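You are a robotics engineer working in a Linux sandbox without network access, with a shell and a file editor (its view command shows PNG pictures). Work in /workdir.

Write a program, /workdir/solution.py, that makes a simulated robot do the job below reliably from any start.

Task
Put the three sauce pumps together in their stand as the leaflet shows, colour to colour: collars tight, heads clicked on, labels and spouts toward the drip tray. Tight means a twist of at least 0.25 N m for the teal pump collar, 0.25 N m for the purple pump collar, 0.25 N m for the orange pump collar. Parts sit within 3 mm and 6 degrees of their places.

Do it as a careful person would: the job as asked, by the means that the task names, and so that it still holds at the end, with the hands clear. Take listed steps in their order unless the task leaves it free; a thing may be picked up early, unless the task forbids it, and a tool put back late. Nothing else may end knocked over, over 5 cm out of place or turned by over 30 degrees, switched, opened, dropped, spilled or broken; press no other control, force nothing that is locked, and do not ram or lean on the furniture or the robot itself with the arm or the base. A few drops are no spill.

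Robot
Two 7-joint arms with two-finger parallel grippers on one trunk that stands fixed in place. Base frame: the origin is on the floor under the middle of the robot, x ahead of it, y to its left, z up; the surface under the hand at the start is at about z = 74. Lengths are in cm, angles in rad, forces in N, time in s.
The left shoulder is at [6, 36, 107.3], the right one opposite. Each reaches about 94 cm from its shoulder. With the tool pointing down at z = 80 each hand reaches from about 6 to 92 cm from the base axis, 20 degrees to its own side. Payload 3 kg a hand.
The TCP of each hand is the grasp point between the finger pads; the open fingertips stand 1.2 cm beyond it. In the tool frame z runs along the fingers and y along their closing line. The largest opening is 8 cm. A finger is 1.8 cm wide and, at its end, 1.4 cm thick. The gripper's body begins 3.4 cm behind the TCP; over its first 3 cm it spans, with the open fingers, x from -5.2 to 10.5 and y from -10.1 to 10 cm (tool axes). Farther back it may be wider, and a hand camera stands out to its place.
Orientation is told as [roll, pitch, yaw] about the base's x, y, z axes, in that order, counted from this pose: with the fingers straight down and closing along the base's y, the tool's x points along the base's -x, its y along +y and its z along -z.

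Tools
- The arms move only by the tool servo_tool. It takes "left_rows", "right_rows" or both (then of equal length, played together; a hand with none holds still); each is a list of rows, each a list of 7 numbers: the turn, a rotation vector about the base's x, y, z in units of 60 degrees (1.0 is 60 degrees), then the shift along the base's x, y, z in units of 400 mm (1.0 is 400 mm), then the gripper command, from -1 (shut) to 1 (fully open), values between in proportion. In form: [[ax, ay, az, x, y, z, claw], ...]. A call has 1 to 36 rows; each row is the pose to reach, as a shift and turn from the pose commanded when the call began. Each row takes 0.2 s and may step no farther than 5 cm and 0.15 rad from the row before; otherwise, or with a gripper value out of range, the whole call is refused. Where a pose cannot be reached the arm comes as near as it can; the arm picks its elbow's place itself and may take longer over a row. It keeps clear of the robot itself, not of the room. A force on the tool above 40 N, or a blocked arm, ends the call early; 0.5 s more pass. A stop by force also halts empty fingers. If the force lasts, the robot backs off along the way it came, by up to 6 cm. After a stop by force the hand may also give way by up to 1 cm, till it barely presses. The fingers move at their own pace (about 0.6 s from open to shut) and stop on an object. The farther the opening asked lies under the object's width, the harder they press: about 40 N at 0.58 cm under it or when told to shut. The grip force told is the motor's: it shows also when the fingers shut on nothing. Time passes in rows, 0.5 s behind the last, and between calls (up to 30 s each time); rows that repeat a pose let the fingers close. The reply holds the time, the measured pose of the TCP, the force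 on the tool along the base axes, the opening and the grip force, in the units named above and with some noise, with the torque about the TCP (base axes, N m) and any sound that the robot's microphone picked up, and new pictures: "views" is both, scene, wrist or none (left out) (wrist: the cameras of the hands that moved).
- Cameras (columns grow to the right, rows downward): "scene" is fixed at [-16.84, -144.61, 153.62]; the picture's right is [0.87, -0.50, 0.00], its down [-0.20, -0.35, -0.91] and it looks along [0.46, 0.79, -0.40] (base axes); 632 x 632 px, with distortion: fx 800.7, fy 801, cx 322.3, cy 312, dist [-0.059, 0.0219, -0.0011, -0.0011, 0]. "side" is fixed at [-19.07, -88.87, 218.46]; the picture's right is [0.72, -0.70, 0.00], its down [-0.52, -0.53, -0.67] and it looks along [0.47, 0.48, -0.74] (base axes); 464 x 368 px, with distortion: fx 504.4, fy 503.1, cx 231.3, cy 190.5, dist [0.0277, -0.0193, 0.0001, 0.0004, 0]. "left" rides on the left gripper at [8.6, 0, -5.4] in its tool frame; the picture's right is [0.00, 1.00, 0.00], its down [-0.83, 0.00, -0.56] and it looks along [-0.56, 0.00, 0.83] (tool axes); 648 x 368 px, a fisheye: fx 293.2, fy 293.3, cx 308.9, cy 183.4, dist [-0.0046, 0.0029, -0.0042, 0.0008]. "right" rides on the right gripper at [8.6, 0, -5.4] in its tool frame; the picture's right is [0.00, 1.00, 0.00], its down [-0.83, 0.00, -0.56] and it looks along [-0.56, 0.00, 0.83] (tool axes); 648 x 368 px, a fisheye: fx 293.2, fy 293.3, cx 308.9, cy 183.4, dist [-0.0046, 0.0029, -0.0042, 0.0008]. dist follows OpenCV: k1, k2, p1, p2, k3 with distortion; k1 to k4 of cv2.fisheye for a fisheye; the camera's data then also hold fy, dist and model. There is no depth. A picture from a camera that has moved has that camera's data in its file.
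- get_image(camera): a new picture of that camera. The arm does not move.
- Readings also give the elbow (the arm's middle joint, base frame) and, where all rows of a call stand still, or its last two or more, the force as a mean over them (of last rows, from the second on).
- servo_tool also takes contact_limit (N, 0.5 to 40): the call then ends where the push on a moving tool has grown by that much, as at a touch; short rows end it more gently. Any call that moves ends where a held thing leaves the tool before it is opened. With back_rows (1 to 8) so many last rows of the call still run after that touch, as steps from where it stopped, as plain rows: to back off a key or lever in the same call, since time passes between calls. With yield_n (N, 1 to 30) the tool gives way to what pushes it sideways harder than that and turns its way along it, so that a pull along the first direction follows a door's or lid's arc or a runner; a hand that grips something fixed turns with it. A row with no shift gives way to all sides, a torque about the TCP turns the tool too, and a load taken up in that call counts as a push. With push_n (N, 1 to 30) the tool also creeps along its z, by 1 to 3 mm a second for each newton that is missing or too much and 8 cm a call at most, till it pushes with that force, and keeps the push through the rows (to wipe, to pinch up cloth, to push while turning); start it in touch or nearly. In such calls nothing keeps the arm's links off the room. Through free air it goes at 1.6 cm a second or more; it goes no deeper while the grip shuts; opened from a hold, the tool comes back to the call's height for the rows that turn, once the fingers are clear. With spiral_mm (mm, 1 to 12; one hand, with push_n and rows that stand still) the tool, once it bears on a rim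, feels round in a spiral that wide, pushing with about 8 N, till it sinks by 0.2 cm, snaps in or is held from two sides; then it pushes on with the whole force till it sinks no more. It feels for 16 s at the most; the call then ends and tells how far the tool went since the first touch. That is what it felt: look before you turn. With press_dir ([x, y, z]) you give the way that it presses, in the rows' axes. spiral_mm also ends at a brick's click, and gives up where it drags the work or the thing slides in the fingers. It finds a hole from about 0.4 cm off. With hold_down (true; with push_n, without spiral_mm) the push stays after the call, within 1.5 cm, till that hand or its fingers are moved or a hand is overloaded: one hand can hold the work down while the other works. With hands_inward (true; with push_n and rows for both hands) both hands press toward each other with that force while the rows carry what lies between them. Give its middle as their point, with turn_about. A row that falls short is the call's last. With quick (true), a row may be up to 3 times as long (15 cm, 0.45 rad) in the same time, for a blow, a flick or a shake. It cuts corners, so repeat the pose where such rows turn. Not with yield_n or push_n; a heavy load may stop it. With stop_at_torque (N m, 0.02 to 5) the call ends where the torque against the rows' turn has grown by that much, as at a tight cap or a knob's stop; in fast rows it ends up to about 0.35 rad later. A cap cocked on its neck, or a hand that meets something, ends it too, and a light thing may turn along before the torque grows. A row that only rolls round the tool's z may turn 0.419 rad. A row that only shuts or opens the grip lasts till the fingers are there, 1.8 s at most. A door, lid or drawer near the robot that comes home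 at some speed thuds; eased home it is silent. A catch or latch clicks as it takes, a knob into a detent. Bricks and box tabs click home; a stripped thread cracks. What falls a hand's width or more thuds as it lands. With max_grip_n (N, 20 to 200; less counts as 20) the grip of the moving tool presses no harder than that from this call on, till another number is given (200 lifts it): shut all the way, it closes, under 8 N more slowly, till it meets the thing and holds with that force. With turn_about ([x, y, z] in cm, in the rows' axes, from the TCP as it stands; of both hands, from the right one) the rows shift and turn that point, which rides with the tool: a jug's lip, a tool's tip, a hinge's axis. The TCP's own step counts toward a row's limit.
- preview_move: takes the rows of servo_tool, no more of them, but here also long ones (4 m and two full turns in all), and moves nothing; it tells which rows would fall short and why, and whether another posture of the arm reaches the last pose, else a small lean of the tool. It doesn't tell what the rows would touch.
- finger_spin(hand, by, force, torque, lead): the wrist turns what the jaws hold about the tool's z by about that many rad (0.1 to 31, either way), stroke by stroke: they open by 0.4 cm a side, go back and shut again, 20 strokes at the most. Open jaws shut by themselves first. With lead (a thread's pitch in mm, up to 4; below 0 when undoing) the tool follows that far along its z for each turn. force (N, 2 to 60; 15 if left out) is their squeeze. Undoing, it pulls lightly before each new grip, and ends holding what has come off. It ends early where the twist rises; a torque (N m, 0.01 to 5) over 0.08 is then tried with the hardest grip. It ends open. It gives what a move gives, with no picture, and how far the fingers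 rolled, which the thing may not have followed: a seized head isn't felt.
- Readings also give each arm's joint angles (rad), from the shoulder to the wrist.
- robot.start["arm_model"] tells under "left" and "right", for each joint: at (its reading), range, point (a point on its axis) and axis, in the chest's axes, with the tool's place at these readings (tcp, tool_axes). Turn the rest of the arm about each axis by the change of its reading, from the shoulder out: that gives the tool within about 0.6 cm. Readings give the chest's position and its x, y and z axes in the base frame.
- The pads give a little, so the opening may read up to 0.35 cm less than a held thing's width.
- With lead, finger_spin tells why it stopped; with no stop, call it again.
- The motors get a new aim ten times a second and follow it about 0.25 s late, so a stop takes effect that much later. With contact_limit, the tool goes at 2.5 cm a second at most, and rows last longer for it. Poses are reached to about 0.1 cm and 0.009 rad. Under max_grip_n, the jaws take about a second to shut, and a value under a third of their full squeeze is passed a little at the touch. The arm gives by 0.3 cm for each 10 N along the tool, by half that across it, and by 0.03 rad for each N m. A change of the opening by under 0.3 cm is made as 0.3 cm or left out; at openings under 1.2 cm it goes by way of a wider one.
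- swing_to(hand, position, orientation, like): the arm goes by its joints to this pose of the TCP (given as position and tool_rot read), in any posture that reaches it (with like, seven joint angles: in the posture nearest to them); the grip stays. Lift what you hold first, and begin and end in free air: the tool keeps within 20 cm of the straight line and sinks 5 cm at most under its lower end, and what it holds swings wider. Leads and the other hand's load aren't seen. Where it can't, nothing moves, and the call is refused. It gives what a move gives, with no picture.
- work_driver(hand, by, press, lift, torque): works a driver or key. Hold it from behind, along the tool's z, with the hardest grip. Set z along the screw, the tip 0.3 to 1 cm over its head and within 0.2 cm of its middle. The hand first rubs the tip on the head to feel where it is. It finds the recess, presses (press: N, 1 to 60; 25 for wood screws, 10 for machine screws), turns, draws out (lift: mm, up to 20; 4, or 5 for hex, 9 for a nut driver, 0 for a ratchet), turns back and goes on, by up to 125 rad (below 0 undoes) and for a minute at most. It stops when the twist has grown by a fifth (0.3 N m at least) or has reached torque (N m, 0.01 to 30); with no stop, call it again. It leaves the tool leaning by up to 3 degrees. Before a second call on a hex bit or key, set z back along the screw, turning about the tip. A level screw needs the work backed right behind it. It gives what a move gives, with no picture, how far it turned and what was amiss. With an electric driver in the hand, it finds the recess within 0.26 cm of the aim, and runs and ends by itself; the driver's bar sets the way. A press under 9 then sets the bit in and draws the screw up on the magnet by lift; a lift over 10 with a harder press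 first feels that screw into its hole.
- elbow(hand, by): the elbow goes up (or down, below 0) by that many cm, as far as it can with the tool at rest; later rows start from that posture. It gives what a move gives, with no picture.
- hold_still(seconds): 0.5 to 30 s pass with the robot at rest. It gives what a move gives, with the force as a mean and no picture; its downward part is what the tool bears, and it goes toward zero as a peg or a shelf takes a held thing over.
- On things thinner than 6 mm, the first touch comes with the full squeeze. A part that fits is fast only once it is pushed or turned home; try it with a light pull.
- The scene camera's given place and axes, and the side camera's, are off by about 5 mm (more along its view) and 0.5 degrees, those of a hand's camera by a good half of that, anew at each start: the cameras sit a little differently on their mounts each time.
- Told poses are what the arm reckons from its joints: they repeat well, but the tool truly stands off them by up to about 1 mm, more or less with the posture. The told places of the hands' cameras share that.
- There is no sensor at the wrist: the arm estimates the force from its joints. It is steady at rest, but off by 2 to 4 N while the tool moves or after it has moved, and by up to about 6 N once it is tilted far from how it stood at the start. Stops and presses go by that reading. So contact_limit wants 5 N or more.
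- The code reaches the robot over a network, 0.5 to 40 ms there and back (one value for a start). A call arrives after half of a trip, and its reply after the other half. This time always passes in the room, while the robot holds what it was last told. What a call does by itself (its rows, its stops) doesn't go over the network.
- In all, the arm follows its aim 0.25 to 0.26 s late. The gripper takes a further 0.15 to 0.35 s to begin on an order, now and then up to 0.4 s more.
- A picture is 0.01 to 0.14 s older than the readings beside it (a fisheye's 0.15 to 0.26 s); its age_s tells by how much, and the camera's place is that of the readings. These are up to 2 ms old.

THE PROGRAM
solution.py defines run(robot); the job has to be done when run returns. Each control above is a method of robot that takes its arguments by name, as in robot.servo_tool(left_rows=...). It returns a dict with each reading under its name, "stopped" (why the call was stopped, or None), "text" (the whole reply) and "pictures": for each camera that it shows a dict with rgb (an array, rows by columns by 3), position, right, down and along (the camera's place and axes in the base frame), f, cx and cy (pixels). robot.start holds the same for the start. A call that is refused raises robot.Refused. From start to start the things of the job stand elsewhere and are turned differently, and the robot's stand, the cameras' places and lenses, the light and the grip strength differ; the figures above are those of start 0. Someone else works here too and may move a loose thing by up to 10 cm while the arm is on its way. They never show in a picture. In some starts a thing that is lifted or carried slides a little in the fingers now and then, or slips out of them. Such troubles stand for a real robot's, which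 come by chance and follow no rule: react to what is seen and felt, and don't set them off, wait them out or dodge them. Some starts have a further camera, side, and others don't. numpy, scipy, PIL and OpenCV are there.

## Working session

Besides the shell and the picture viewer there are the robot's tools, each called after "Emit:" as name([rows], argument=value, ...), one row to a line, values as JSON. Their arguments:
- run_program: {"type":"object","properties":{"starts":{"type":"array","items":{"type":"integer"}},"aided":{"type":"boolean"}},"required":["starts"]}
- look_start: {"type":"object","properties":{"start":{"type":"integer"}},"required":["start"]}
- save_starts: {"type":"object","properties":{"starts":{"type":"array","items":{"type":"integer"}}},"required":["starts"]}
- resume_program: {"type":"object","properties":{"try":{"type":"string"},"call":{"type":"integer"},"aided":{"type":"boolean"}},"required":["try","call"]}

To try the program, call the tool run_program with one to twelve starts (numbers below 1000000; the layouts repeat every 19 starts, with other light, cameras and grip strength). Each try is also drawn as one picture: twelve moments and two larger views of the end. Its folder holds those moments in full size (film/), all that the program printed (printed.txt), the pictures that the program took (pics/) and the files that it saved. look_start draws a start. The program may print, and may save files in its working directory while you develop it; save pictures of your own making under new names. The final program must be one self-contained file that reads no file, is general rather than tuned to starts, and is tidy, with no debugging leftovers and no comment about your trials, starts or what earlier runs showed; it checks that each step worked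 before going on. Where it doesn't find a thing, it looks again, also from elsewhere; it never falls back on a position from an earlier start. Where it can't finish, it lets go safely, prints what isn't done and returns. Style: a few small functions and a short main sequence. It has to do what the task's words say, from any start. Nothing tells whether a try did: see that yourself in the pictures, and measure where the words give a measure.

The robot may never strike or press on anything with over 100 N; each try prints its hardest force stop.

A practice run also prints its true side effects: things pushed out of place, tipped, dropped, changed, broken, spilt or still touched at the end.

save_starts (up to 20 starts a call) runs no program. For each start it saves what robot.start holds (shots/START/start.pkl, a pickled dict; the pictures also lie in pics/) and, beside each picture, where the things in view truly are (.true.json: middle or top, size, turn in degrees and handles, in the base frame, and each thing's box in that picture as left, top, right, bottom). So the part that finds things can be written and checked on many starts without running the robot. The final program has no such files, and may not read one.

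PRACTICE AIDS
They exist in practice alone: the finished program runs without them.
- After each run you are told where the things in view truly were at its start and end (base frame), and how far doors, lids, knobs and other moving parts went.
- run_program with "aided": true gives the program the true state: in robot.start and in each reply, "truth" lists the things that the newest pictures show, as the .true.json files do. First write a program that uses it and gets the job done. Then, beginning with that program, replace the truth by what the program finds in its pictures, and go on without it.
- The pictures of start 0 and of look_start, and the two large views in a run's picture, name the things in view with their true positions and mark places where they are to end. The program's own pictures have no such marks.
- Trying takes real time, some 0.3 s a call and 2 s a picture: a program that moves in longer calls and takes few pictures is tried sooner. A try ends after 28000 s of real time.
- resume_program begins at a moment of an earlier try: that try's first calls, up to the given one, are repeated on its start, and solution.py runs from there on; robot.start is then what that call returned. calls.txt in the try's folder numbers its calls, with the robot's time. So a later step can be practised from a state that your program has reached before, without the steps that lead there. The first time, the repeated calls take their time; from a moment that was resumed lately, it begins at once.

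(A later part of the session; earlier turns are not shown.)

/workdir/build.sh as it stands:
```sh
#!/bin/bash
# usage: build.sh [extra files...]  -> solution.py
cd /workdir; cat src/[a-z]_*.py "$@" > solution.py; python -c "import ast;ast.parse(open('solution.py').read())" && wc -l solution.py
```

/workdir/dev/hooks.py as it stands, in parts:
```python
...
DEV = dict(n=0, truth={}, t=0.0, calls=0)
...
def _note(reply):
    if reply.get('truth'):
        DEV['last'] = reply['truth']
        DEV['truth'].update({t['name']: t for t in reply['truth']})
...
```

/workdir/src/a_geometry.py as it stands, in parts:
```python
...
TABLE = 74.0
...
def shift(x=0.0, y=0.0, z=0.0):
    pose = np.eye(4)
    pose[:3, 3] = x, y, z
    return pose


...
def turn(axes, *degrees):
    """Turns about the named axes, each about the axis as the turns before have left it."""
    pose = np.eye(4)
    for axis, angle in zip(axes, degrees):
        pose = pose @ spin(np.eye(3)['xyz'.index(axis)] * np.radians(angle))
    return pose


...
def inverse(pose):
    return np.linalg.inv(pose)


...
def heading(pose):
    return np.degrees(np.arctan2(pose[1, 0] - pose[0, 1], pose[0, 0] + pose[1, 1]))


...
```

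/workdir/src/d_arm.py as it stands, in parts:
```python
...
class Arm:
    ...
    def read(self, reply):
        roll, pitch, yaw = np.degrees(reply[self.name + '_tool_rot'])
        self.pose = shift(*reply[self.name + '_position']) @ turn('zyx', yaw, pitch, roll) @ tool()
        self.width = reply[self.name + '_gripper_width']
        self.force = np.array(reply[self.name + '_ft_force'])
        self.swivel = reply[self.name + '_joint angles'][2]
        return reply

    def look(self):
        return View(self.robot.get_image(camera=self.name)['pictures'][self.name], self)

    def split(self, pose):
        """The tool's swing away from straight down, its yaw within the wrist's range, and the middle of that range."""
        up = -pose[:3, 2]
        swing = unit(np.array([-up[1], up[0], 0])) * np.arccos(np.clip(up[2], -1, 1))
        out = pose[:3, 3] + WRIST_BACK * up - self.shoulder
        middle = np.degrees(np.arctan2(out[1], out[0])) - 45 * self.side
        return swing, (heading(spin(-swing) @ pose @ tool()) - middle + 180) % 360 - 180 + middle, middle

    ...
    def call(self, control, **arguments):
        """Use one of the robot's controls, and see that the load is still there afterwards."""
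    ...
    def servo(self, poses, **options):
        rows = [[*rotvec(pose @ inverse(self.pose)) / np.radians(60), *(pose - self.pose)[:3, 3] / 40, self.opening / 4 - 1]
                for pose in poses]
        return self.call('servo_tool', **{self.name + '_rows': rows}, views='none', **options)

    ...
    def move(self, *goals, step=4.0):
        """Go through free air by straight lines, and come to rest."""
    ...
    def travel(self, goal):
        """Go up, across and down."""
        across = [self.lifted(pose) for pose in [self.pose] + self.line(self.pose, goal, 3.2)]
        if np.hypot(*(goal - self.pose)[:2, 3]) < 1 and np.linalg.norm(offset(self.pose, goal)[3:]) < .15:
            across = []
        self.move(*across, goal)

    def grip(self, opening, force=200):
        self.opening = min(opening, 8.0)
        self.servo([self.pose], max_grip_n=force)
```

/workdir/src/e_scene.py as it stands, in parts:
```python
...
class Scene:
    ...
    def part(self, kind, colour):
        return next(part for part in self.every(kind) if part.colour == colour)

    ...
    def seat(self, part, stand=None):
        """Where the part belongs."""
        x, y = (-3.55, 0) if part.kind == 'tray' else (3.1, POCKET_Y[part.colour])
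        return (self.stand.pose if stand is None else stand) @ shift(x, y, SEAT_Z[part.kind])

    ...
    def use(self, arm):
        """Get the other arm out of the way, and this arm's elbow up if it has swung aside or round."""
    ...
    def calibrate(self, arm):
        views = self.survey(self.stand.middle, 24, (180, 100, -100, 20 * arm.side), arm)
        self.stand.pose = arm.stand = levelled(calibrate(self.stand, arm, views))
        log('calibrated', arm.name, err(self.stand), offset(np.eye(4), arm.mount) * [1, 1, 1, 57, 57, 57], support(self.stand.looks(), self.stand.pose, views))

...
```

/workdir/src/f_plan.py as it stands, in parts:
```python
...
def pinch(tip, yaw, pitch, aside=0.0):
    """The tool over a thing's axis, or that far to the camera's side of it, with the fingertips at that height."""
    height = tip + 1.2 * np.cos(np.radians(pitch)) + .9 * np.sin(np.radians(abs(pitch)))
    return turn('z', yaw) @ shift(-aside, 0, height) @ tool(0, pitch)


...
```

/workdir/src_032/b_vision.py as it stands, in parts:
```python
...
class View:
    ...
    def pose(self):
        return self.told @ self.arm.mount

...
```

Emit:
run_program(starts=[171,172,173,174,175,176,177,178,179,180,181,182])

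```text
start 171: the program ran to its end; ended at 976 s after 338 calls; force stops 0; side effects: none; picture: runs/033_start171/film.png
truly, at the start (base frame, cm): teal tasting bottle middle [81.6, 28.6, 80.6], turned 94.0 degrees; teal pump tube middle [77.8, -46.8, 82.8], turned 90.0 degrees; purple tasting bottle middle [79.7, 10.5, 80.6], turned 163.0 degrees; purple pump tube middle [77.8, -31.2, 82.8], turned 90.0 degrees; orange tasting bottle middle [67.3, 24.1, 80.6], turned 100.0 degrees; orange pump tube middle [77.8, -39.0, 82.8], turned 90.0 degrees; steel drip tray middle [56.4, 25.3, 76.0], turned 111.0 degrees; teal pump collar middle [69.8, -39.0, 76.2], turned 90.0 degrees; teal pump head middle [58.9, -31.2, 76.5], turned -90.0 degrees; purple pump collar middle [67.7, -47.4, 76.2], turned 146.0 degrees; purple pump head middle [56.8, -37.5, 76.5], turned -132.0 degrees; orange pump collar middle [70.7, -32.5, 76.2], turned 126.0 degrees; orange pump head middle [59.0, -46.8, 76.5], turned -90.0 degrees; grey bottle board middle [68.1, 20.5, 74.6], turned -89.0 degrees; grey parts board middle [67.3, -39.0, 79.6], turned -90.0 degrees; pump stand middle [67.0, -9.0, 75.5], turned -90.0 degrees
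truly, at the end (base frame, cm): teal tasting bottle middle [70.1, -0.5, 80.4], turned -90.0 degrees; teal pump tube middle [70.1, -0.5, 83.4], turned 121.0 degrees; purple tasting bottle middle [70.2, -8.9, 80.4], turned -90.0 degrees; purple pump tube middle [70.1, -8.9, 83.4], turned 111.0 degrees; orange tasting bottle middle [70.1, -17.4, 80.4], turned -90.0 degrees; orange pump tube middle [70.1, -17.4, 83.4], turned 125.0 degrees; steel drip tray middle [63.5, -8.9, 75.8], turned 90.0 degrees; teal pump collar middle [70.1, -0.5, 85.4], turned -63.0 degrees; teal pump head middle [67.7, -0.5, 89.9], turned -89.0 degrees; purple pump collar middle [70.2, -8.9, 85.4], turned -10.0 degrees; purple pump head middle [67.8, -8.9, 89.9], turned -90.0 degrees; orange pump collar middle [70.1, -17.4, 85.4], turned -61.0 degrees; orange pump head middle [67.8, -17.4, 89.9], turned -90.0 degrees; grey parts board middle [67.3, -39.0, 79.6], turned -90.0 degrees
All three pumps stand assembled.

start 172: the program ran to its end; ended at 860 s after 312 calls; force stops 0; side effects: none; picture: runs/033_start172/film.png
truly, at the start (base frame, cm): teal tasting bottle middle [79.6, 43.9, 80.6], turned -117.0 degrees; teal pump tube middle [77.8, -31.8, 82.8], turned 90.0 degrees; purple tasting bottle middle [77.0, 35.9, 80.6], turned -90.0 degrees; purple pump tube middle [77.8, -16.2, 82.8], turned 90.0 degrees; orange tasting bottle middle [67.5, 43.7, 80.6], turned 67.0 degrees; orange pump tube middle [77.8, -24.0, 82.8], turned 90.0 degrees; steel drip tray middle [53.4, 29.5, 76.0], turned -5.0 degrees; teal pump collar middle [69.8, -24.0, 76.2], turned 90.0 degrees; teal pump head middle [58.9, -16.2, 76.5], turned -90.0 degrees; purple pump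 collar middle [71.1, -32.3, 76.2], turned 126.0 degrees; purple pump head middle [60.9, -21.8, 76.5], turned 64.0 degrees; orange pump collar middle [72.3, -11.2, 75.9], turned 166.0 degrees; orange pump head middle [58.9, -31.8, 76.5], turned -90.0 degrees; grey parts board middle [67.3, -24.0, 79.6], turned -90.0 degrees; grey bottle board middle [67.6, 33.6, 74.6], turned -88.0 degrees; pump stand middle [67.0, 6.0, 75.5], turned -90.0 degrees
truly, at the end (base frame, cm): teal tasting bottle middle [70.1, 14.4, 80.4], turned -90.0 degrees; teal pump tube middle [70.1, 14.5, 83.4], turned 126.0 degrees; purple tasting bottle middle [70.2, 6.1, 80.4], turned -90.0 degrees; purple pump tube middle [70.2, 6.1, 83.4], turned 90.0 degrees; orange tasting bottle middle [70.1, -2.4, 80.4], turned -89.0 degrees; orange pump tube middle [70.2, -2.4, 83.4], turned 103.0 degrees; steel drip tray middle [63.4, 5.8, 75.8], turned -90.0 degrees; teal pump collar middle [70.1, 14.4, 85.4], turned -73.0 degrees; teal pump head middle [67.8, 14.5, 89.9], turned -91.0 degrees; purple pump collar middle [70.2, 6.1, 85.4], turned -52.0 degrees; purple pump head middle [67.8, 6.1, 89.9], turned -91.0 degrees; orange pump collar middle [70.1, -2.4, 85.4], turned -99.0 degrees; orange pump head middle [67.8, -2.3, 89.9], turned -90.0 degrees; grey bottle board middle [67.6, 33.6, 74.6], turned -88.0 degrees; grey parts board middle [67.3, -24.0, 79.6], turned -90.0 degrees
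All three pumps stand assembled.

start 173: the program ran to its end; ended at 882 s after 331 calls; force stops 0; side effects: none; picture: runs/033_start173/film.png
truly, at the start (base frame, cm): teal tasting bottle middle [79.6, 29.6, 80.6], turned 101.0 degrees; teal pump tube middle [77.8, -31.8, 82.8], turned 90.0 degrees; purple tasting bottle middle [69.6, 34.5, 80.6], turned -154.0 degrees; purple pump tube middle [77.8, -16.2, 82.8], turned 90.0 degrees; orange tasting bottle middle [80.0, 38.6, 80.6], turned -169.0 degrees; orange pump tube middle [77.8, -24.0, 82.8], turned 90.0 degrees; steel drip tray middle [52.2, 35.5, 75.9], turned -63.0 degrees; teal pump collar middle [71.9, -23.8, 76.2], turned 67.0 degrees; teal pump head middle [62.4, -16.1, 76.5], turned 26.0 degrees; purple pump collar middle [69.8, -31.8, 76.2], turned 90.0 degrees; purple pump head middle [61.6, -23.4, 76.5], turned 82.0 degrees; orange pump collar middle [68.7, -11.0, 75.8], turned -80.0 degrees; orange pump head middle [61.5, -32.0, 76.5], turned 11.0 degrees; pump stand middle [67.0, 6.0, 75.5], turned -90.0 degrees; grey bottle board middle [67.3, 36.0, 74.6], turned -90.0 degrees; pump leaflet middle [94.9, 5.8, 87.3], turned -90.0 degrees
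truly, at the end (base frame, cm): teal tasting bottle middle [70.2, 14.6, 80.4], turned -90.0 degrees; teal pump tube middle [70.1, 14.5, 83.4], turned 109.0 degrees; purple tasting bottle middle [70.1, 6.1, 80.4], turned -89.0 degrees; purple pump tube middle [70.1, 6.1, 83.4], turned 99.0 degrees; orange tasting bottle middle [70.2, -2.4, 80.4], turned -90.0 degrees; orange pump tube middle [70.1, -2.4, 83.4], turned 104.0 degrees; steel drip tray middle [63.5, 6.0, 75.8], turned -90.0 degrees; teal pump collar middle [70.2, 14.6, 85.4], turned -78.0 degrees; teal pump head middle [67.8, 14.5, 89.9], turned -90.0 degrees; purple pump collar middle [70.1, 6.1, 85.4], turned -53.0 degrees; purple pump head middle [67.7, 6.1, 89.9], turned -90.0 degrees; orange pump collar middle [70.2, -2.4, 85.4], turned 39.0 degrees; orange pump head middle [67.7, -2.4, 89.9], turned -90.0 degrees; grey bottle board middle [67.3, 36.0, 74.6], turned -90.0 degrees; grey parts board middle [67.3, -24.0, 79.6], turned -90.0 degrees
All three pumps stand assembled.

start 174: the program ran to its end; ended at 1197 s after 484 calls; force stops 0; side effects: none; picture: runs/033_start174/film.png
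truly, at the start (base frame, cm): teal tasting bottle middle [85.4, 31.7, 80.6], turned -12.0 degrees; teal pump tube middle [82.8, -41.8, 82.8], turned 90.0 degrees; purple tasting bottle middle [73.1, 15.8, 80.6], turned -174.0 degrees; purple pump tube middle [82.8, -26.2, 82.8], turned 90.0 degrees; orange tasting bottle middle [73.6, 45.6, 76.6], turned -158.0 degrees; orange pump tube middle [82.8, -34.0, 82.8], turned 90.0 degrees; steel drip tray middle [64.3, 26.3, 76.0], turned -89.0 degrees; teal pump collar middle [73.2, -44.7, 76.2], turned -49.0 degrees; teal pump head middle [75.2, -32.5, 76.5], turned -2.0 degrees; purple pump collar middle [66.2, -47.2, 75.7], turned 73.0 degrees; purple pump head middle [65.3, -33.4, 76.5], turned 34.0 degrees; orange pump collar middle [73.2, -21.4, 76.0], turned 106.0 degrees; orange pump head middle [63.9, -41.8, 76.5], turned -90.0 degrees; grey parts board middle [72.3, -34.0, 79.6], turned -90.0 degrees; pump stand middle [72.0, -4.0, 75.5], turned -90.0 degrees; grey bottle board middle [73.3, 26.4, 74.6], turned -89.0 degrees
truly, at the end (base frame, cm): teal tasting bottle middle [75.1, 4.4, 80.4], turned -90.0 degrees; teal pump tube middle [75.2, 4.4, 83.4], turned 106.0 degrees; purple tasting bottle middle [75.1, -3.9, 80.4], turned -90.0 degrees; purple pump tube middle [75.0, -3.9, 83.4], turned 108.0 degrees; orange tasting bottle middle [75.1, -12.5, 80.4], turned -90.0 degrees; orange pump tube middle [75.1, -12.5, 83.4], turned 122.0 degrees; steel drip tray middle [68.4, -3.8, 75.8], turned -90.0 degrees; teal pump collar middle [75.1, 4.4, 85.4], turned 168.0 degrees; teal pump head middle [72.8, 4.4, 89.9], turned -90.0 degrees; purple pump collar middle [75.1, -3.9, 85.4], turned -155.0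 degrees; purple pump head middle [72.7, -4.0, 89.9], turned -89.0 degrees; orange pump collar middle [75.1, -12.5, 85.4], turned -162.0 degrees; orange pump head middle [72.7, -12.5, 89.8], turned -89.0 degrees; grey parts board middle [72.3, -34.0, 79.6], turned -90.0 degrees
the tray slipped out of the fingers
the purple bottle slipped out of the fingers
All three pumps stand assembled.

start 175: the program ran to its end; ended at 855 s after 326 calls; force stops 0; side effects: none; picture: runs/033_start175/film.png
truly, at the start (base frame, cm): teal tasting bottle middle [69.9, 23.2, 80.6], turned 144.0 degrees; teal pump tube middle [77.8, -36.8, 82.8], turned 90.0 degrees; purple tasting bottle middle [79.7, 40.2, 80.6], turned -90.0 degrees; purple pump tube middle [77.8, -21.2, 82.8], turned 90.0 degrees; orange tasting bottle middle [67.1, 42.7, 80.6], turned 35.0 degrees; orange pump tube middle [77.8, -29.0, 82.8], turned 90.0 degrees; steel drip tray middle [52.3, 26.6, 75.9], turned 100.0 degrees; teal pump collar middle [71.5, -20.0, 76.2], turned 107.0 degrees; teal pump head middle [65.5, -42.0, 76.5], turned 0.0 degrees; purple pump collar middle [72.6, -35.0, 76.2], turned 110.0 degrees; purple pump head middle [60.3, -28.2, 76.5], turned 170.0 degrees; orange pump collar middle [64.6, -16.3, 76.0], turned -95.0 degrees; orange pump head middle [58.9, -36.8, 76.5], turned -90.0 degrees; pump stand middle [67.0, 1.0, 75.5], turned -90.0 degrees; grey bottle board middle [67.3, 31.0, 74.6], turned -90.0 degrees; grey parts board middle [67.3, -29.0, 79.6], turned -90.0 degrees
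truly, at the end (base frame, cm): teal tasting bottle middle [70.1, 9.6, 80.4], turned -90.0 degrees; teal pump tube middle [70.1, 9.5, 83.4], turned 125.0 degrees; purple tasting bottle middle [70.1, 1.0, 80.4], turned -91.0 degrees; purple pump tube middle [70.2, 1.1, 83.4], turned 115.0 degrees; orange tasting bottle middle [70.1, -7.4, 80.4], turned -90.0 degrees; orange pump tube middle [70.1, -7.5, 83.4], turned 114.0 degrees; steel drip tray middle [63.4, 0.9, 75.8], turned 90.0 degrees; teal pump collar middle [70.1, 9.6, 85.4], turned -1.0 degrees; teal pump head middle [67.8, 9.6, 89.9], turned -91.0 degrees; purple pump collar middle [70.1, 1.0, 85.4], turned -41.0 degrees; purple pump head middle [67.8, 1.1, 89.9], turned -90.0 degrees; orange pump collar middle [70.1, -7.4, 85.4], turned 26.0 degrees; orange pump head middle [67.7, -7.5, 89.9], turned -89.0 degrees; grey bottle board middle [67.3, 31.0, 74.6], turned -90.0 degrees; grey parts board middle [67.3, -29.0, 79.6], turned -90.0 degrees
All three pumps stand assembled.

start 176: the program ran to its end; ended at 774 s after 274 calls; force stops 0; side effects: none; picture: runs/033_start176/film.png
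truly, at the start (base frame, cm): teal tasting bottle middle [79.2, 29.3, 80.6], turned 156.0 degrees; teal pump tube middle [77.8, -41.8, 82.8], turned 90.0 degrees; purple tasting bottle middle [65.8, 18.8, 80.6], turned -163.0 degrees; purple pump tube middle [77.8, -26.2, 82.8], turned 90.0 degrees; orange tasting bottle middle [76.0, 17.2, 80.6], turned 174.0 degrees; orange pump tube middle [77.8, -34.0, 82.8], turned 90.0 degrees; steel drip tray middle [58.2, 30.5, 76.0], turned 88.0 degrees; teal pump collar middle [69.8, -34.0, 76.2], turned 90.0 degrees; teal pump head middle [58.9, -26.2, 76.5], turned -90.0 degrees; purple pump collar middle [68.0, -43.7, 76.2], turned 176.0 degrees; purple pump head middle [59.5, -34.0, 76.5], turned 116.0 degrees; orange pump collar middle [66.6, -22.1, 76.2], turned -166.0 degrees; orange pump head middle [70.3, -27.8, 76.5], turned 87.0 degrees; grey parts board middle [67.3, -34.0, 79.6], turned -90.0 degrees; grey bottle board middle [67.3, 26.0, 74.6], turned -90.0 degrees; pump stand middle [67.0, -4.0, 75.5], turned -90.0 degrees
truly, at the end (base frame, cm): teal tasting bottle middle [70.1, 4.5, 80.4], turned -89.0 degrees; teal pump tube middle [70.1, 4.5, 83.4], turned 122.0 degrees; purple tasting bottle middle [70.1, -4.0, 80.4], turned -91.0 degrees; purple pump tube middle [70.1, -4.0, 83.4], turned 117.0 degrees; orange tasting bottle middle [70.1, -12.5, 80.4], turned -90.0 degrees; orange pump tube middle [70.1, -12.5, 83.4], turned 145.0 degrees; steel drip tray middle [63.3, -4.0, 75.8], turned 90.0 degrees; teal pump collar middle [70.1, 4.5, 85.4], turned -60.0 degrees; teal pump head middle [67.7, 4.5, 89.9], turned -89.0 degrees; purple pump collar middle [70.1, -4.0, 85.4], turned 12.0 degrees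; purple pump head middle [67.7, -4.0, 89.9], turned -90.0 degrees; orange pump collar middle [70.1, -12.5, 85.4], turned 10.0 degrees; orange pump head middle [67.7, -12.5, 89.9], turned -90.0 degrees; grey parts board middle [67.3, -34.0, 79.6], turned -90.0 degrees; grey bottle board middle [67.3, 26.0, 74.6], turned -90.0 degrees
All three pumps stand assembled.

start 177: the program ran to its end; ended at 979 s after 372 calls; force stops 0; side effects: none; picture: runs/033_start177/film.png
truly, at the start (base frame, cm): teal tasting bottle middle [77.0, 17.2, 80.6], turned 137.0 degrees; teal pump tube middle [77.8, -41.8, 82.8], turned 90.0 degrees; purple tasting bottle middle [66.3, 24.7, 80.6], turned 59.0 degrees; purple pump tube middle [77.8, -26.2, 82.8], turned 90.0 degrees; orange tasting bottle middle [79.2, 45.5, 76.6], turned 8.0 degrees; orange pump tube middle [77.8, -34.0, 82.8], turned 90.0 degrees; steel drip tray middle [55.2, 32.5, 76.0], turned -97.0 degrees; teal pump collar middle [66.6, -33.5, 76.2], turned -31.0 degrees; teal pump head middle [62.7, -18.8, 74.9], turned -167.0 degrees; purple pump collar middle [69.8, -41.8, 76.2], turned 90.0 degrees; purple pump head middle [58.9, -34.0, 76.5], turned -90.0 degrees; orange pump collar middle [72.4, -21.4, 76.0], turned -46.0 degrees; orange pump head middle [61.4, -42.1, 76.5], turned -90.0 degrees; grey parts board middle [67.3, -34.0, 79.6], turned -90.0 degrees; pump stand middle [67.0, -4.0, 75.5], turned -90.0 degrees; grey bottle board middle [67.2, 27.2, 74.6], turned -97.0 degrees
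truly, at the end (base frame, cm): teal tasting bottle middle [70.1, 4.5, 80.4], turned -91.0 degrees; teal pump tube middle [70.1, 4.6, 83.4], turned 122.0 degrees; purple tasting bottle middle [70.1, -3.9, 80.4], turned -89.0 degrees; purple pump tube middle [70.2, -4.0, 83.4], turned 116.0 degrees; orange tasting bottle middle [70.2, -12.5, 80.4], turned -90.0 degrees; orange pump tube middle [70.1, -12.5, 83.4], turned 99.0 degrees; steel drip tray middle [63.5, -4.0, 75.8], turned -90.0 degrees; teal pump collar middle [70.1, 4.5, 85.4], turned 163.0 degrees; teal pump head middle [67.8, 4.6, 89.8], turned -90.0 degrees; purple pump collar middle [70.1, -3.9, 85.4], turned -60.0 degrees; purple pump head middle [67.9, -4.0, 89.9], turned -89.0 degrees; orange pump collar middle [70.2, -12.5, 85.4], turned 38.0 degrees; orange pump head middle [67.8, -12.5, 89.9], turned -90.0 degrees; grey parts board middle [67.3, -34.0, 79.6], turned -90.0 degrees; grey bottle board middle [67.2, 27.2, 74.6], turned -97.0 degrees
All three pumps stand assembled.

start 178: the program ran to its end; ended at 950 s after 351 calls; force stops 0; side effects: none; picture: runs/033_start178/film.png
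truly, at the start (base frame, cm): teal tasting bottle middle [71.7, 10.2, 79.1], turned 90.0 degrees; teal pump tube middle [77.8, -41.8, 82.8], turned 90.0 degrees; purple tasting bottle middle [68.3, 46.0, 76.6], turned 3.0 degrees; purple pump tube middle [77.8, -26.2, 82.8], turned 90.0 degrees; orange tasting bottle middle [80.5, 34.9, 80.6], turned -163.0 degrees; orange pump tube middle [77.8, -34.0, 82.8], turned 90.0 degrees; steel drip tray middle [52.8, 31.5, 76.0], turned -23.0 degrees; teal pump collar middle [69.4, -37.1, 76.2], turned -105.0 degrees; teal pump head middle [58.9, -26.2, 76.5], turned -90.0 degrees; purple pump collar middle [70.4, -44.3, 76.2], turned -111.0 degrees; purple pump head middle [60.0, -34.5, 76.5], turned 84.0 degrees; orange pump collar middle [66.6, -26.2, 76.2], turned 67.0 degrees; orange pump head middle [59.0, -41.8, 76.5], turned -90.0 degrees; grey bottle board middle [67.8, 26.5, 74.6], turned -87.0 degrees; grey parts board middle [67.3, -34.0, 79.6], turned -90.0 degrees; pump stand middle [67.0, -4.0, 75.5], turned -90.0 degrees
truly, at the end (base frame, cm): teal tasting bottle middle [70.1, 4.5, 80.4], turned -89.0 degrees; teal pump tube middle [70.1, 4.5, 83.4], turned 123.0 degrees; purple tasting bottle middle [70.1, -4.0, 80.4], turned -90.0 degrees; purple pump tube middle [70.1, -4.0, 83.4], turned 153.0 degrees; orange tasting bottle middle [70.1, -12.5, 80.4], turned -89.0 degrees; orange pump tube middle [70.1, -12.4, 83.4], turned 111.0 degrees; steel drip tray middle [63.6, -4.0, 75.8], turned -90.0 degrees; teal pump collar middle [70.1, 4.5, 85.4], turned 121.0 degrees; teal pump head middle [67.8, 4.5, 89.9], turned -91.0 degrees; purple pump collar middle [70.1, -4.0, 85.4], turned 80.0 degrees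; purple pump head middle [67.7, -4.0, 89.8], turned -89.0 degrees; orange pump collar middle [70.1, -12.5, 85.4], turned -108.0 degrees; orange pump head middle [67.8, -12.4, 89.9], turned -91.0 degrees; grey parts board middle [67.3, -34.0, 79.6], turned -90.0 degrees; grey bottle board middle [67.8, 26.6, 74.6], turned -87.0 degrees
the purple collar is not where it was
All three pumps stand assembled.

start 179: the program ran to its end; ended at 889 s after 322 calls; force stops 0; side effects: none; picture: runs/033_start179/film.png
truly, at the start (base frame, cm): teal tasting bottle middle [69.1, 26.8, 80.6], turned -171.0 degrees; teal pump tube middle [77.8, -31.8, 82.8], turned 90.0 degrees; purple tasting bottle middle [77.4, 26.6, 80.6], turned 174.0 degrees; purple pump tube middle [77.8, -16.2, 82.8], turned 90.0 degrees; orange tasting bottle middle [68.9, 45.4, 80.6], turned 77.0 degrees; orange pump tube middle [77.8, -24.0, 82.8], turned 90.0 degrees; steel drip tray middle [53.7, 34.1, 76.0], turned 75.0 degrees; teal pump collar middle [68.2, -19.6, 76.2], turned 54.0 degrees; teal pump head middle [60.9, -14.2, 76.5], turned -11.0 degrees; purple pump collar middle [66.9, -32.2, 76.2], turned -123.0 degrees; purple pump head middle [58.9, -24.0, 76.5], turned -90.0 degrees; orange pump collar middle [68.1, -11.2, 75.9], turned 130.0 degrees; orange pump head middle [58.9, -31.8, 76.5], turned -90.0 degrees; grey bottle board middle [67.5, 35.9, 74.6], turned -94.0 degrees; grey parts board middle [67.3, -24.0, 79.6], turned -90.0 degrees; pump stand middle [67.0, 6.0, 75.5], turned -90.0 degrees
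truly, at the end (base frame, cm): teal tasting bottle middle [70.1, 14.5, 80.4], turned -90.0 degrees; teal pump tube middle [70.2, 14.5, 83.4], turned 128.0 degrees; purple tasting bottle middle [70.2, 6.1, 80.4], turned -90.0 degrees; purple pump tube middle [70.1, 6.1, 83.4], turned 114.0 degrees; orange tasting bottle middle [70.1, -2.4, 80.4], turned -90.0 degrees; orange pump tube middle [70.0, -2.4, 83.4], turned 110.0 degrees; steel drip tray middle [63.4, 6.0, 75.8], turned 89.0 degrees; teal pump collar middle [70.1, 14.5, 85.4], turned -96.0 degrees; teal pump head middle [67.8, 14.4, 89.9], turned -88.0 degrees; purple pump collar middle [70.2, 6.1, 85.4], turned 78.0 degrees; purple pump head middle [67.8, 6.0, 89.8], turned -89.0 degrees; orange pump collar middle [70.1, -2.4, 85.4], turned -115.0 degrees; orange pump head middle [67.7, -2.4, 90.0], turned -90.0 degrees; grey bottle board middle [67.5, 35.9, 74.6], turned -94.0 degrees; grey parts board middle [67.3, -24.0, 79.6], turned -90.0 degrees
All three pumps stand assembled.

start 180: the program ran to its end; ended at 857 s after 325 calls; force stops 0; side effects: none; picture: runs/033_start180/film.png
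truly, at the start (base frame, cm): teal tasting bottle middle [72.3, 32.4, 80.6], turned -116.0 degrees; teal pump tube middle [77.9, -32.4, 82.8], turned 90.0 degrees; purple tasting bottle middle [67.2, 46.3, 80.6], turned 81.0 degrees; purple pump tube middle [77.8, -16.8, 82.8], turned 90.0 degrees; orange tasting bottle middle [76.9, 44.6, 80.6], turned -179.0 degrees; orange pump tube middle [77.9, -24.6, 82.8], turned 90.0 degrees; steel drip tray middle [55.5, 34.9, 76.0], turned -117.0 degrees; teal pump collar middle [67.5, -28.7, 76.2], turned -122.0 degrees; teal pump head middle [63.6, -11.8, 75.3], turned 87.0 degrees; purple pump collar middle [71.2, -35.0, 76.2], turned -102.0 degrees; purple pump head middle [59.0, -24.7, 76.5], turned -90.0 degrees; orange pump collar middle [69.8, -16.9, 76.2], turned 90.0 degrees; orange pump head middle [59.0, -32.5, 76.5], turned -90.0 degrees; grey parts board middle [67.4, -24.7, 79.6], turned -90.0 degrees; pump stand middle [67.0, 6.0, 75.5], turned -90.0 degrees; grey bottle board middle [67.3, 36.0, 74.6], turned -90.0 degrees
truly, at the end (base frame, cm): teal tasting bottle middle [70.1, 14.5, 80.4], turned -89.0 degrees; teal pump tube middle [70.2, 14.5, 83.4], turned 110.0 degrees; purple tasting bottle middle [70.1, 6.0, 80.4], turned -90.0 degrees; purple pump tube middle [70.2, 6.1, 83.4], turned 115.0 degrees; orange tasting bottle middle [70.0, -2.4, 80.4], turned -91.0 degrees; orange pump tube middle [70.1, -2.5, 83.4], turned 117.0 degrees; steel drip tray middle [63.3, 6.1, 75.8], turned -91.0 degrees; teal pump collar middle [70.1, 14.5, 85.4], turned 82.0 degrees; teal pump head middle [67.8, 14.5, 89.9], turned -90.0 degrees; purple pump collar middle [70.1, 6.0, 85.4], turned 80.0 degrees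; purple pump head middle [67.8, 6.1, 89.9], turned -90.0 degrees; orange pump collar middle [70.0, -2.4, 85.4], turned -70.0 degrees; orange pump head middle [67.7, -2.5, 89.9], turned -90.0 degrees; grey bottle board middle [67.3, 36.0, 74.6], turned -90.0 degrees; grey parts board middle [67.4, -24.7, 79.6], turned -90.0 degrees
the fingers missed the tray
All three pumps stand assembled.

start 181: the program ran to its end; ended at 971 s after 380 calls; force stops 0; side effects: none; picture: runs/033_start181/film.png
truly, at the start (base frame, cm): teal tasting bottle middle [80.5, 42.2, 80.6], turned -102.0 degrees; teal pump tube middle [83.0, -36.9, 82.8], turned 92.0 degrees; purple tasting bottle middle [79.4, 25.1, 80.6], turned 2.0 degrees; purple pump tube middle [82.5, -21.3, 82.8], turned 92.0 degrees; orange tasting bottle middle [71.3, 40.8, 80.6], turned -170.0 degrees; orange pump tube middle [82.8, -29.1, 82.8], turned 92.0 degrees; steel drip tray middle [63.7, 35.6, 76.0], turned -83.0 degrees; teal pump collar middle [74.8, -31.2, 76.2], turned -59.0 degrees; teal pump head middle [67.3, -21.7, 76.5], turned -147.0 degrees; purple pump collar middle [72.3, -38.2, 76.2], turned 100.0 degrees; purple pump head middle [63.9, -29.7, 76.5], turned -88.0 degrees; orange pump collar middle [74.2, -16.3, 75.8], turned 134.0 degrees; orange pump head middle [64.2, -37.5, 76.5], turned -88.0 degrees; grey parts board middle [72.3, -29.4, 79.6], turned -88.0 degrees; grey bottle board middle [72.6, 31.9, 74.6], turned -87.0 degrees; pump stand middle [72.0, 1.0, 75.5], turned -90.0 degrees
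truly, at the end (base frame, cm): teal tasting bottle middle [75.2, 9.6, 80.4], turned -90.0 degrees; teal pump tube middle [75.1, 9.6, 83.4], turned 103.0 degrees; purple tasting bottle middle [75.1, 1.1, 80.4], turned -90.0 degrees; purple pump tube middle [75.1, 1.1, 83.4], turned 100.0 degrees; orange tasting bottle middle [75.1, -7.4, 80.4], turned -90.0 degrees; orange pump tube middle [75.1, -7.4, 83.4], turned 111.0 degrees; steel drip tray middle [68.4, 1.0, 75.8], turned -90.0 degrees; teal pump collar middle [75.2, 9.6, 85.4], turned 140.0 degrees; teal pump head middle [72.8, 9.6, 89.9], turned -90.0 degrees; purple pump collar middle [75.1, 1.1, 85.4], turned -63.0 degrees; purple pump head middle [72.7, 1.1, 89.9], turned -89.0 degrees; orange pump collar middle [75.1, -7.4, 85.4], turned -122.0 degrees; orange pump head middle [72.7, -7.4, 89.9], turned -89.0 degrees; grey bottle board middle [72.6, 31.9, 74.6], turned -87.0 degrees; grey parts board middle [72.3, -29.4, 79.6], turned -88.0 degrees
All three pumps stand assembled.

start 182: the program ran to its end; ended at 927 s after 341 calls; force stops 0; side effects: none; picture: runs/033_start182/film.png
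truly, at the start (base frame, cm): teal tasting bottle middle [75.8, 27.0, 80.6], turned -92.0 degrees; teal pump tube middle [82.8, -41.8, 82.8], turned 90.0 degrees; purple tasting bottle middle [66.9, 14.6, 80.6], turned -22.0 degrees; purple pump tube middle [82.8, -26.2, 82.8], turned 90.0 degrees; orange tasting bottle middle [85.9, 25.0, 80.6], turned 84.0 degrees; orange pump tube middle [82.8, -34.0, 82.8], turned 90.0 degrees; steel drip tray middle [58.0, 25.7, 76.0], turned 88.0 degrees; teal pump collar middle [74.8, -34.0, 76.2], turned 90.0 degrees; teal pump head middle [65.2, -25.9, 76.5], turned -73.0 degrees; purple pump collar middle [72.0, -42.5, 76.2], turned 31.0 degrees; purple pump head middle [63.9, -34.0, 76.5], turned -90.0 degrees; orange pump collar middle [73.8, -25.9, 76.2], turned 169.0 degrees; orange pump head middle [63.9, -41.8, 76.5], turned -90.0 degrees; grey parts board middle [72.3, -34.0, 79.6], turned -90.0 degrees; grey bottle board middle [72.3, 26.0, 74.6], turned -90.0 degrees; pump stand middle [72.0, -4.0, 75.5], turned -90.0 degrees
truly, at the end (base frame, cm): teal tasting bottle middle [75.2, 4.5, 80.4], turned -90.0 degrees; teal pump tube middle [75.2, 4.6, 83.4], turned 140.0 degrees; purple tasting bottle middle [75.1, -3.9, 80.4], turned -90.0 degrees; purple pump tube middle [75.1, -4.0, 83.4], turned 109.0 degrees; orange tasting bottle middle [75.1, -12.4, 80.4], turned -90.0 degrees; orange pump tube middle [75.1, -12.4, 83.4], turned 104.0 degrees; steel drip tray middle [68.3, -3.9, 75.8], turned 90.0 degrees; teal pump collar middle [75.2, 4.5, 85.4], turned -77.0 degrees; teal pump head middle [72.8, 4.5, 89.9], turned -89.0 degrees; purple pump collar middle [75.1, -3.9, 85.4], turned -132.0 degrees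; purple pump head middle [72.8, -4.0, 89.9], turned -88.0 degrees; orange pump collar middle [75.1, -12.4, 85.4], turned 51.0 degrees; orange pump head middle [72.8, -12.5, 89.9], turned -88.0 degrees; grey parts board middle [72.3, -34.0, 79.6], turned -90.0 degrees
All three pumps stand assembled.
```

View /workdir/runs/033_start174/film.png

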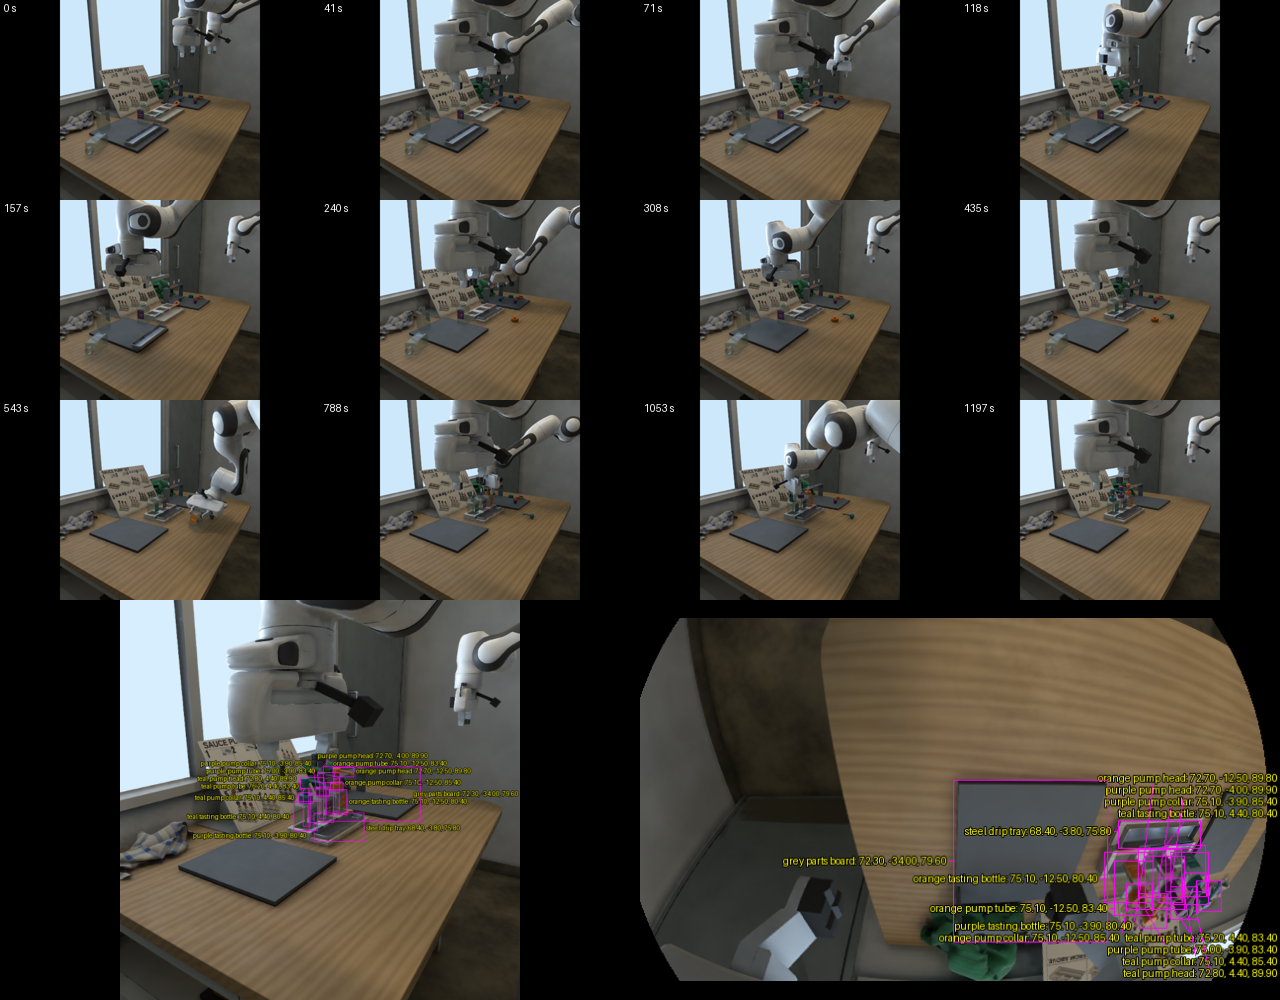

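```bash
cd /workdir; cp solution.py final_033.py; for s in 171 176; do grep -n -A8 "finger_spin" runs/033_start$s/calls.txt | tail -12; done; cat runs/033_start174/printed.txt; ls runs/033_start174
```

```text
264-264 826.8 s get_image
265-265 827.9 s servo_tool
--
270:270 861.9 s finger_spin
271-271 862.9 s servo_tool
272-272 864.6 s servo_tool
273-273 864.6 s get_image
274-274 872.5 s servo_tool
275-275 872.5 s get_image
276-276 873.9 s servo_tool
277-277 873.9 s get_image
278-278 875.1 s servo_tool
202-202 567.3 s get_image
203-203 568.4 s servo_tool
--
210:210 659.5 s finger_spin
211-211 660.6 s servo_tool
212-212 662.3 s servo_tool
213-213 662.3 s get_image
214-214 668.0 s servo_tool
215-215 668.0 s get_image
216-216 669.4 s servo_tool
217-217 669.4 s get_image
218-218 670.6 s servo_tool
the tray slipped out of the fingers
the purple bottle slipped out of the fingers
All three pumps stand assembled.
calls.txt
film
film.png
pics
printed.txt
solution.py
```

```bash
cd /workdir; cat > tmp/tight.py <<'E'

def run(robot):
    _note(robot.start)
    scene = Scene(robot)
    scene.stand.pose = scene.leaflet.pose = shift(67, -4, TABLE)
    for arm in scene.arms:
        arm.opening = max(arm.width, 1); arm.stand = scene.stand.pose
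    arm = scene.use(scene.right)
    scene.calibrate(arm)
    for colour, sign in (('orange', -1), ('purple', 1), ('teal', 1)):
        goal = scene.seat(scene.part('collar', colour), arm.stand) @ pinch(.8, 0, 0)
        arm.opening = 5.2
        arm.travel(shift(z=6) @ goal); arm.move(goal, step=1); arm.grip(0, 200)
        base = arm.pose.copy(); out = []
        for k in range(0, 13):
            r = arm.servo([base @ turn('z', -sign * k * .7)] * 3)
            out.append(f"{heading(inverse(base) @ arm.pose):.1f}:{r['right_moment'][2]:.2f}")
        print(colour, 'undo' if sign > 0 else 'tighten', ' '.join(out))
        arm.grip(5.2); arm.move(shift(z=7) @ arm.pose)
E
./build.sh dev/hooks.py tmp/tight.py
```

```text
1529 solution.py
```

Emit:
resume_program(try="033_start176", call=213, aided=true)

```text
start 176: the program ran to its end; ended at 751 s after 63 calls; force stops 0; side effects: none; picture: runs/034_start176/film.png
truly, at the start (base frame, cm): teal tasting bottle middle [79.2, 29.3, 80.6], turned 156.0 degrees; teal pump tube middle [77.8, -41.8, 82.8], turned 90.0 degrees; purple tasting bottle middle [65.8, 18.8, 80.6], turned -163.0 degrees; purple pump tube middle [77.8, -26.2, 82.8], turned 90.0 degrees; orange tasting bottle middle [76.0, 17.2, 80.6], turned 174.0 degrees; orange pump tube middle [77.8, -34.0, 82.8], turned 90.0 degrees; steel drip tray middle [58.2, 30.5, 76.0], turned 88.0 degrees; teal pump collar middle [69.8, -34.0, 76.2], turned 90.0 degrees; teal pump head middle [58.9, -26.2, 76.5], turned -90.0 degrees; purple pump collar middle [68.0, -43.7, 76.2], turned 176.0 degrees; purple pump head middle [59.5, -34.0, 76.5], turned 116.0 degrees; orange pump collar middle [66.6, -22.1, 76.2], turned -166.0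 degrees; orange pump head middle [70.3, -27.8, 76.5], turned 87.0 degrees; grey parts board middle [67.3, -34.0, 79.6], turned -90.0 degrees; grey bottle board middle [67.3, 26.0, 74.6], turned -90.0 degrees; pump stand middle [67.0, -4.0, 75.5], turned -90.0 degrees
truly, at the end (base frame, cm): teal tasting bottle middle [70.1, 4.5, 80.4], turned -88.0 degrees; teal pump tube middle [70.1, 4.5, 83.4], turned 124.0 degrees; purple tasting bottle middle [70.1, -4.0, 80.4], turned -88.0 degrees; purple pump tube middle [70.1, -4.0, 83.4], turned 121.0 degrees; orange tasting bottle middle [70.1, -12.5, 80.4], turned -92.0 degrees; orange pump tube middle [70.0, -12.5, 83.4], turned 143.0 degrees; steel drip tray middle [63.3, -4.0, 75.8], turned 90.0 degrees; teal pump collar middle [70.1, 4.5, 85.4], turned -51.0 degrees; teal pump head middle [58.9, -26.2, 76.5], turned -90.0 degrees; purple pump collar middle [70.1, -4.0, 85.4], turned 21.0 degrees; purple pump head middle [59.5, -34.0, 76.5], turned 116.0 degrees; orange pump collar middle [70.1, -12.5, 85.4], turned 5.0 degrees; orange pump head middle [70.3, -27.8, 76.5], turned 87.0 degrees; pump stand middle [67.0, -4.0, 75.5], turned -90.0 degrees; grey bottle board middle [67.3, 26.0, 74.6], turned -90.0 degrees; pump leaflet middle [94.8, -8.4, 87.3], turned -90.0 degrees
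orange tighten -0.0:-0.02 0.5:-0.04 1.5:-0.04 1.9:0.01 2.3:0.34 3.1:0.49 4.4:0.43 5.0:0.43 5.4:0.38 6.2:0.50 7.0:0.51 7.7:0.56 8.4:0.65
purple undo -0.0:0.01 -0.5:0.02 -1.4:-0.03 -1.8:-0.07 -2.7:-0.15 -3.4:-0.26 -4.4:-0.24 -4.6:-0.16 -5.7:-0.22 -6.6:-0.23 -6.8:-0.20 -7.7:-0.13 -8.5:0.00
teal undo -0.0:0.08 -0.6:0.00 -1.2:-0.14 -2.1:-0.08 -2.8:-0.02 -3.6:-0.17 -4.4:-0.01 -4.7:-0.02 -5.7:-0.10 -6.4:-0.16 -6.9:-0.09 -7.9:-0.08 -8.3:-0.10
```

```bash
cd /workdir; python - <<'E'
s=open('tmp/tight.py').read()
s=s.replace("('purple', 1), ('teal', 1)","('purple', -1), ('teal', -1)").replace("range(0, 13)","range(0, 16)").replace("k * .7)] * 3)","k * .6)] * 3); m = np.mean([arm.servo([arm.pose] * 1)['right_moment'][2] * 0 + arm.call('hold_still', seconds=.5)['right_moment'][2] for _ in range(0)] or [0]); m = np.mean([arm.call('hold_still', seconds=.5)['right_moment'][2] for _ in range(4)])")
s=s.replace("{r['right_moment'][2]:.2f}","{m:.2f}")
s=s.replace("""        arm.grip(5.2)""","""        arm.servo([base @ turn('z', 5)] * 3); arm.grip(5.2)""")
open('tmp/tight.py','w').write(s)
E
./build.sh dev/hooks.py tmp/tight.py
```

```text
1529 solution.py
```

Emit:
resume_program(try="033_start176", call=213, aided=true)

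```text
start 176: the program ran to its end; ended at 957 s after 267 calls; force stops 0; side effects: none; picture: runs/035_start176/film.png
truly, at the start (base frame, cm): teal tasting bottle middle [79.2, 29.3, 80.6], turned 156.0 degrees; teal pump tube middle [77.8, -41.8, 82.8], turned 90.0 degrees; purple tasting bottle middle [65.8, 18.8, 80.6], turned -163.0 degrees; purple pump tube middle [77.8, -26.2, 82.8], turned 90.0 degrees; orange tasting bottle middle [76.0, 17.2, 80.6], turned 174.0 degrees; orange pump tube middle [77.8, -34.0, 82.8], turned 90.0 degrees; steel drip tray middle [58.2, 30.5, 76.0], turned 88.0 degrees; teal pump collar middle [69.8, -34.0, 76.2], turned 90.0 degrees; teal pump head middle [58.9, -26.2, 76.5], turned -90.0 degrees; purple pump collar middle [68.0, -43.7, 76.2], turned 176.0 degrees; purple pump head middle [59.5, -34.0, 76.5], turned 116.0 degrees; orange pump collar middle [66.6, -22.1, 76.2], turned -166.0 degrees; orange pump head middle [70.3, -27.8, 76.5], turned 87.0 degrees; grey parts board middle [67.3, -34.0, 79.6], turned -90.0 degrees; grey bottle board middle [67.3, 26.0, 74.6], turned -90.0 degrees; pump stand middle [67.0, -4.0, 75.5], turned -90.0 degrees
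truly, at the end (base frame, cm): teal tasting bottle middle [70.1, 4.5, 80.4], turned -89.0 degrees; teal pump tube middle [70.1, 4.5, 83.4], turned 122.0 degrees; purple tasting bottle middle [70.1, -4.1, 80.4], turned -89.0 degrees; purple pump tube middle [70.1, -4.1, 83.4], turned 116.0 degrees; orange tasting bottle middle [70.1, -12.6, 80.4], turned -89.0 degrees; orange pump tube middle [70.0, -12.6, 83.4], turned 144.0 degrees; steel drip tray middle [63.3, -4.0, 75.8], turned 90.0 degrees; teal pump collar middle [70.1, 4.5, 85.4], turned -62.0 degrees; teal pump head middle [58.9, -26.2, 76.5], turned -90.0 degrees; purple pump collar middle [70.1, -4.1, 85.4], turned 8.0 degrees; purple pump head middle [59.5, -34.0, 76.5], turned 116.0 degrees; orange pump collar middle [70.1, -12.6, 85.4], turned 6.0 degrees; orange pump head middle [70.3, -27.8, 76.5], turned 87.0 degrees; pump stand middle [67.0, -4.0, 75.5], turned -90.0 degrees; grey bottle board middle [67.3, 26.0, 74.6], turned -90.0 degrees; pump leaflet middle [94.8, -8.4, 87.3], turned -90.0 degrees
orange tighten 0.0:0.13 0.5:0.13 1.0:0.06 1.8:0.01 2.2:0.09 2.8:0.32 3.6:0.34 4.1:0.37 4.8:0.41 5.3:0.37 5.8:0.44 6.8:0.45 7.2:0.41 7.5:0.41 8.3:0.43 9.2:0.42
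purple tighten -0.0:0.12 0.5:0.09 1.2:0.17 1.5:0.30 2.4:0.36 3.0:0.42 3.7:0.43 4.3:0.43 4.8:0.45 5.3:0.44 5.8:0.37 6.8:0.30 7.2:0.31 7.7:0.34 8.3:0.36 8.8:0.41
teal tighten 0.0:0.04 0.5:0.05 1.0:0.07 2.0:0.03 2.5:0.01 3.0:0.04 3.3:0.18 4.0:0.28 4.9:0.22 5.5:0.22 6.1:0.22 6.2:0.18 7.5:0.22 7.6:0.20 8.5:0.28 9.1:0.29
```

```bash
cd /workdir; cat > tmp/tight.py <<'E'

def run(robot):
    _note(robot.start)
    scene = Scene(robot)
    scene.stand.pose = scene.leaflet.pose = shift(67, -4, TABLE)
    for arm in scene.arms:
        arm.opening = max(arm.width, 1); arm.stand = scene.stand.pose
    arm = scene.use(scene.right)
    scene.calibrate(arm)
    for colour in ('orange', 'purple', 'teal'):
        goal = scene.seat(scene.part('collar', colour), arm.stand) @ pinch(.8, 30, 0)
        arm.opening = 5.2
        arm.travel(shift(z=6) @ goal); arm.move(goal, step=1); arm.grip(0, 200)
        base = arm.pose.copy(); out = []
        for k in list(range(0, 12, 3)) + list(range(12, 121, 6)):
            r = arm.servo([base @ turn('z', k)] * 3)
            rs = [arm.call('hold_still', seconds=.5) for _ in range(2)]
            m = np.mean([x['right_moment'][2] for x in rs])
            tr = ''
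            if k % 12 == 0:
                arm.look(); T = DEV['truth']; tr = f"[c{T[colour + ' pump collar']['yaw']:.0f} b{T[colour + ' tasting bottle']['yaw']:.0f} g{r['right_grip_force']:.0f}]"
            out.append(f"{heading(inverse(base) @ arm.pose):.0f}:{m:.2f}{tr}")
            heard = [l for x in [r] + rs for l in x['text'].split('\n') if 'heard' in l or 'stopped' in l]
            if heard or m > 1.6:
                out.append(str(heard)); break
        print(colour, ' '.join(out))
        arm.grip(5.2); arm.move(shift(z=7) @ arm.pose)
E
./build.sh dev/hooks.py tmp/tight.py
```

```text
1537 solution.py
```

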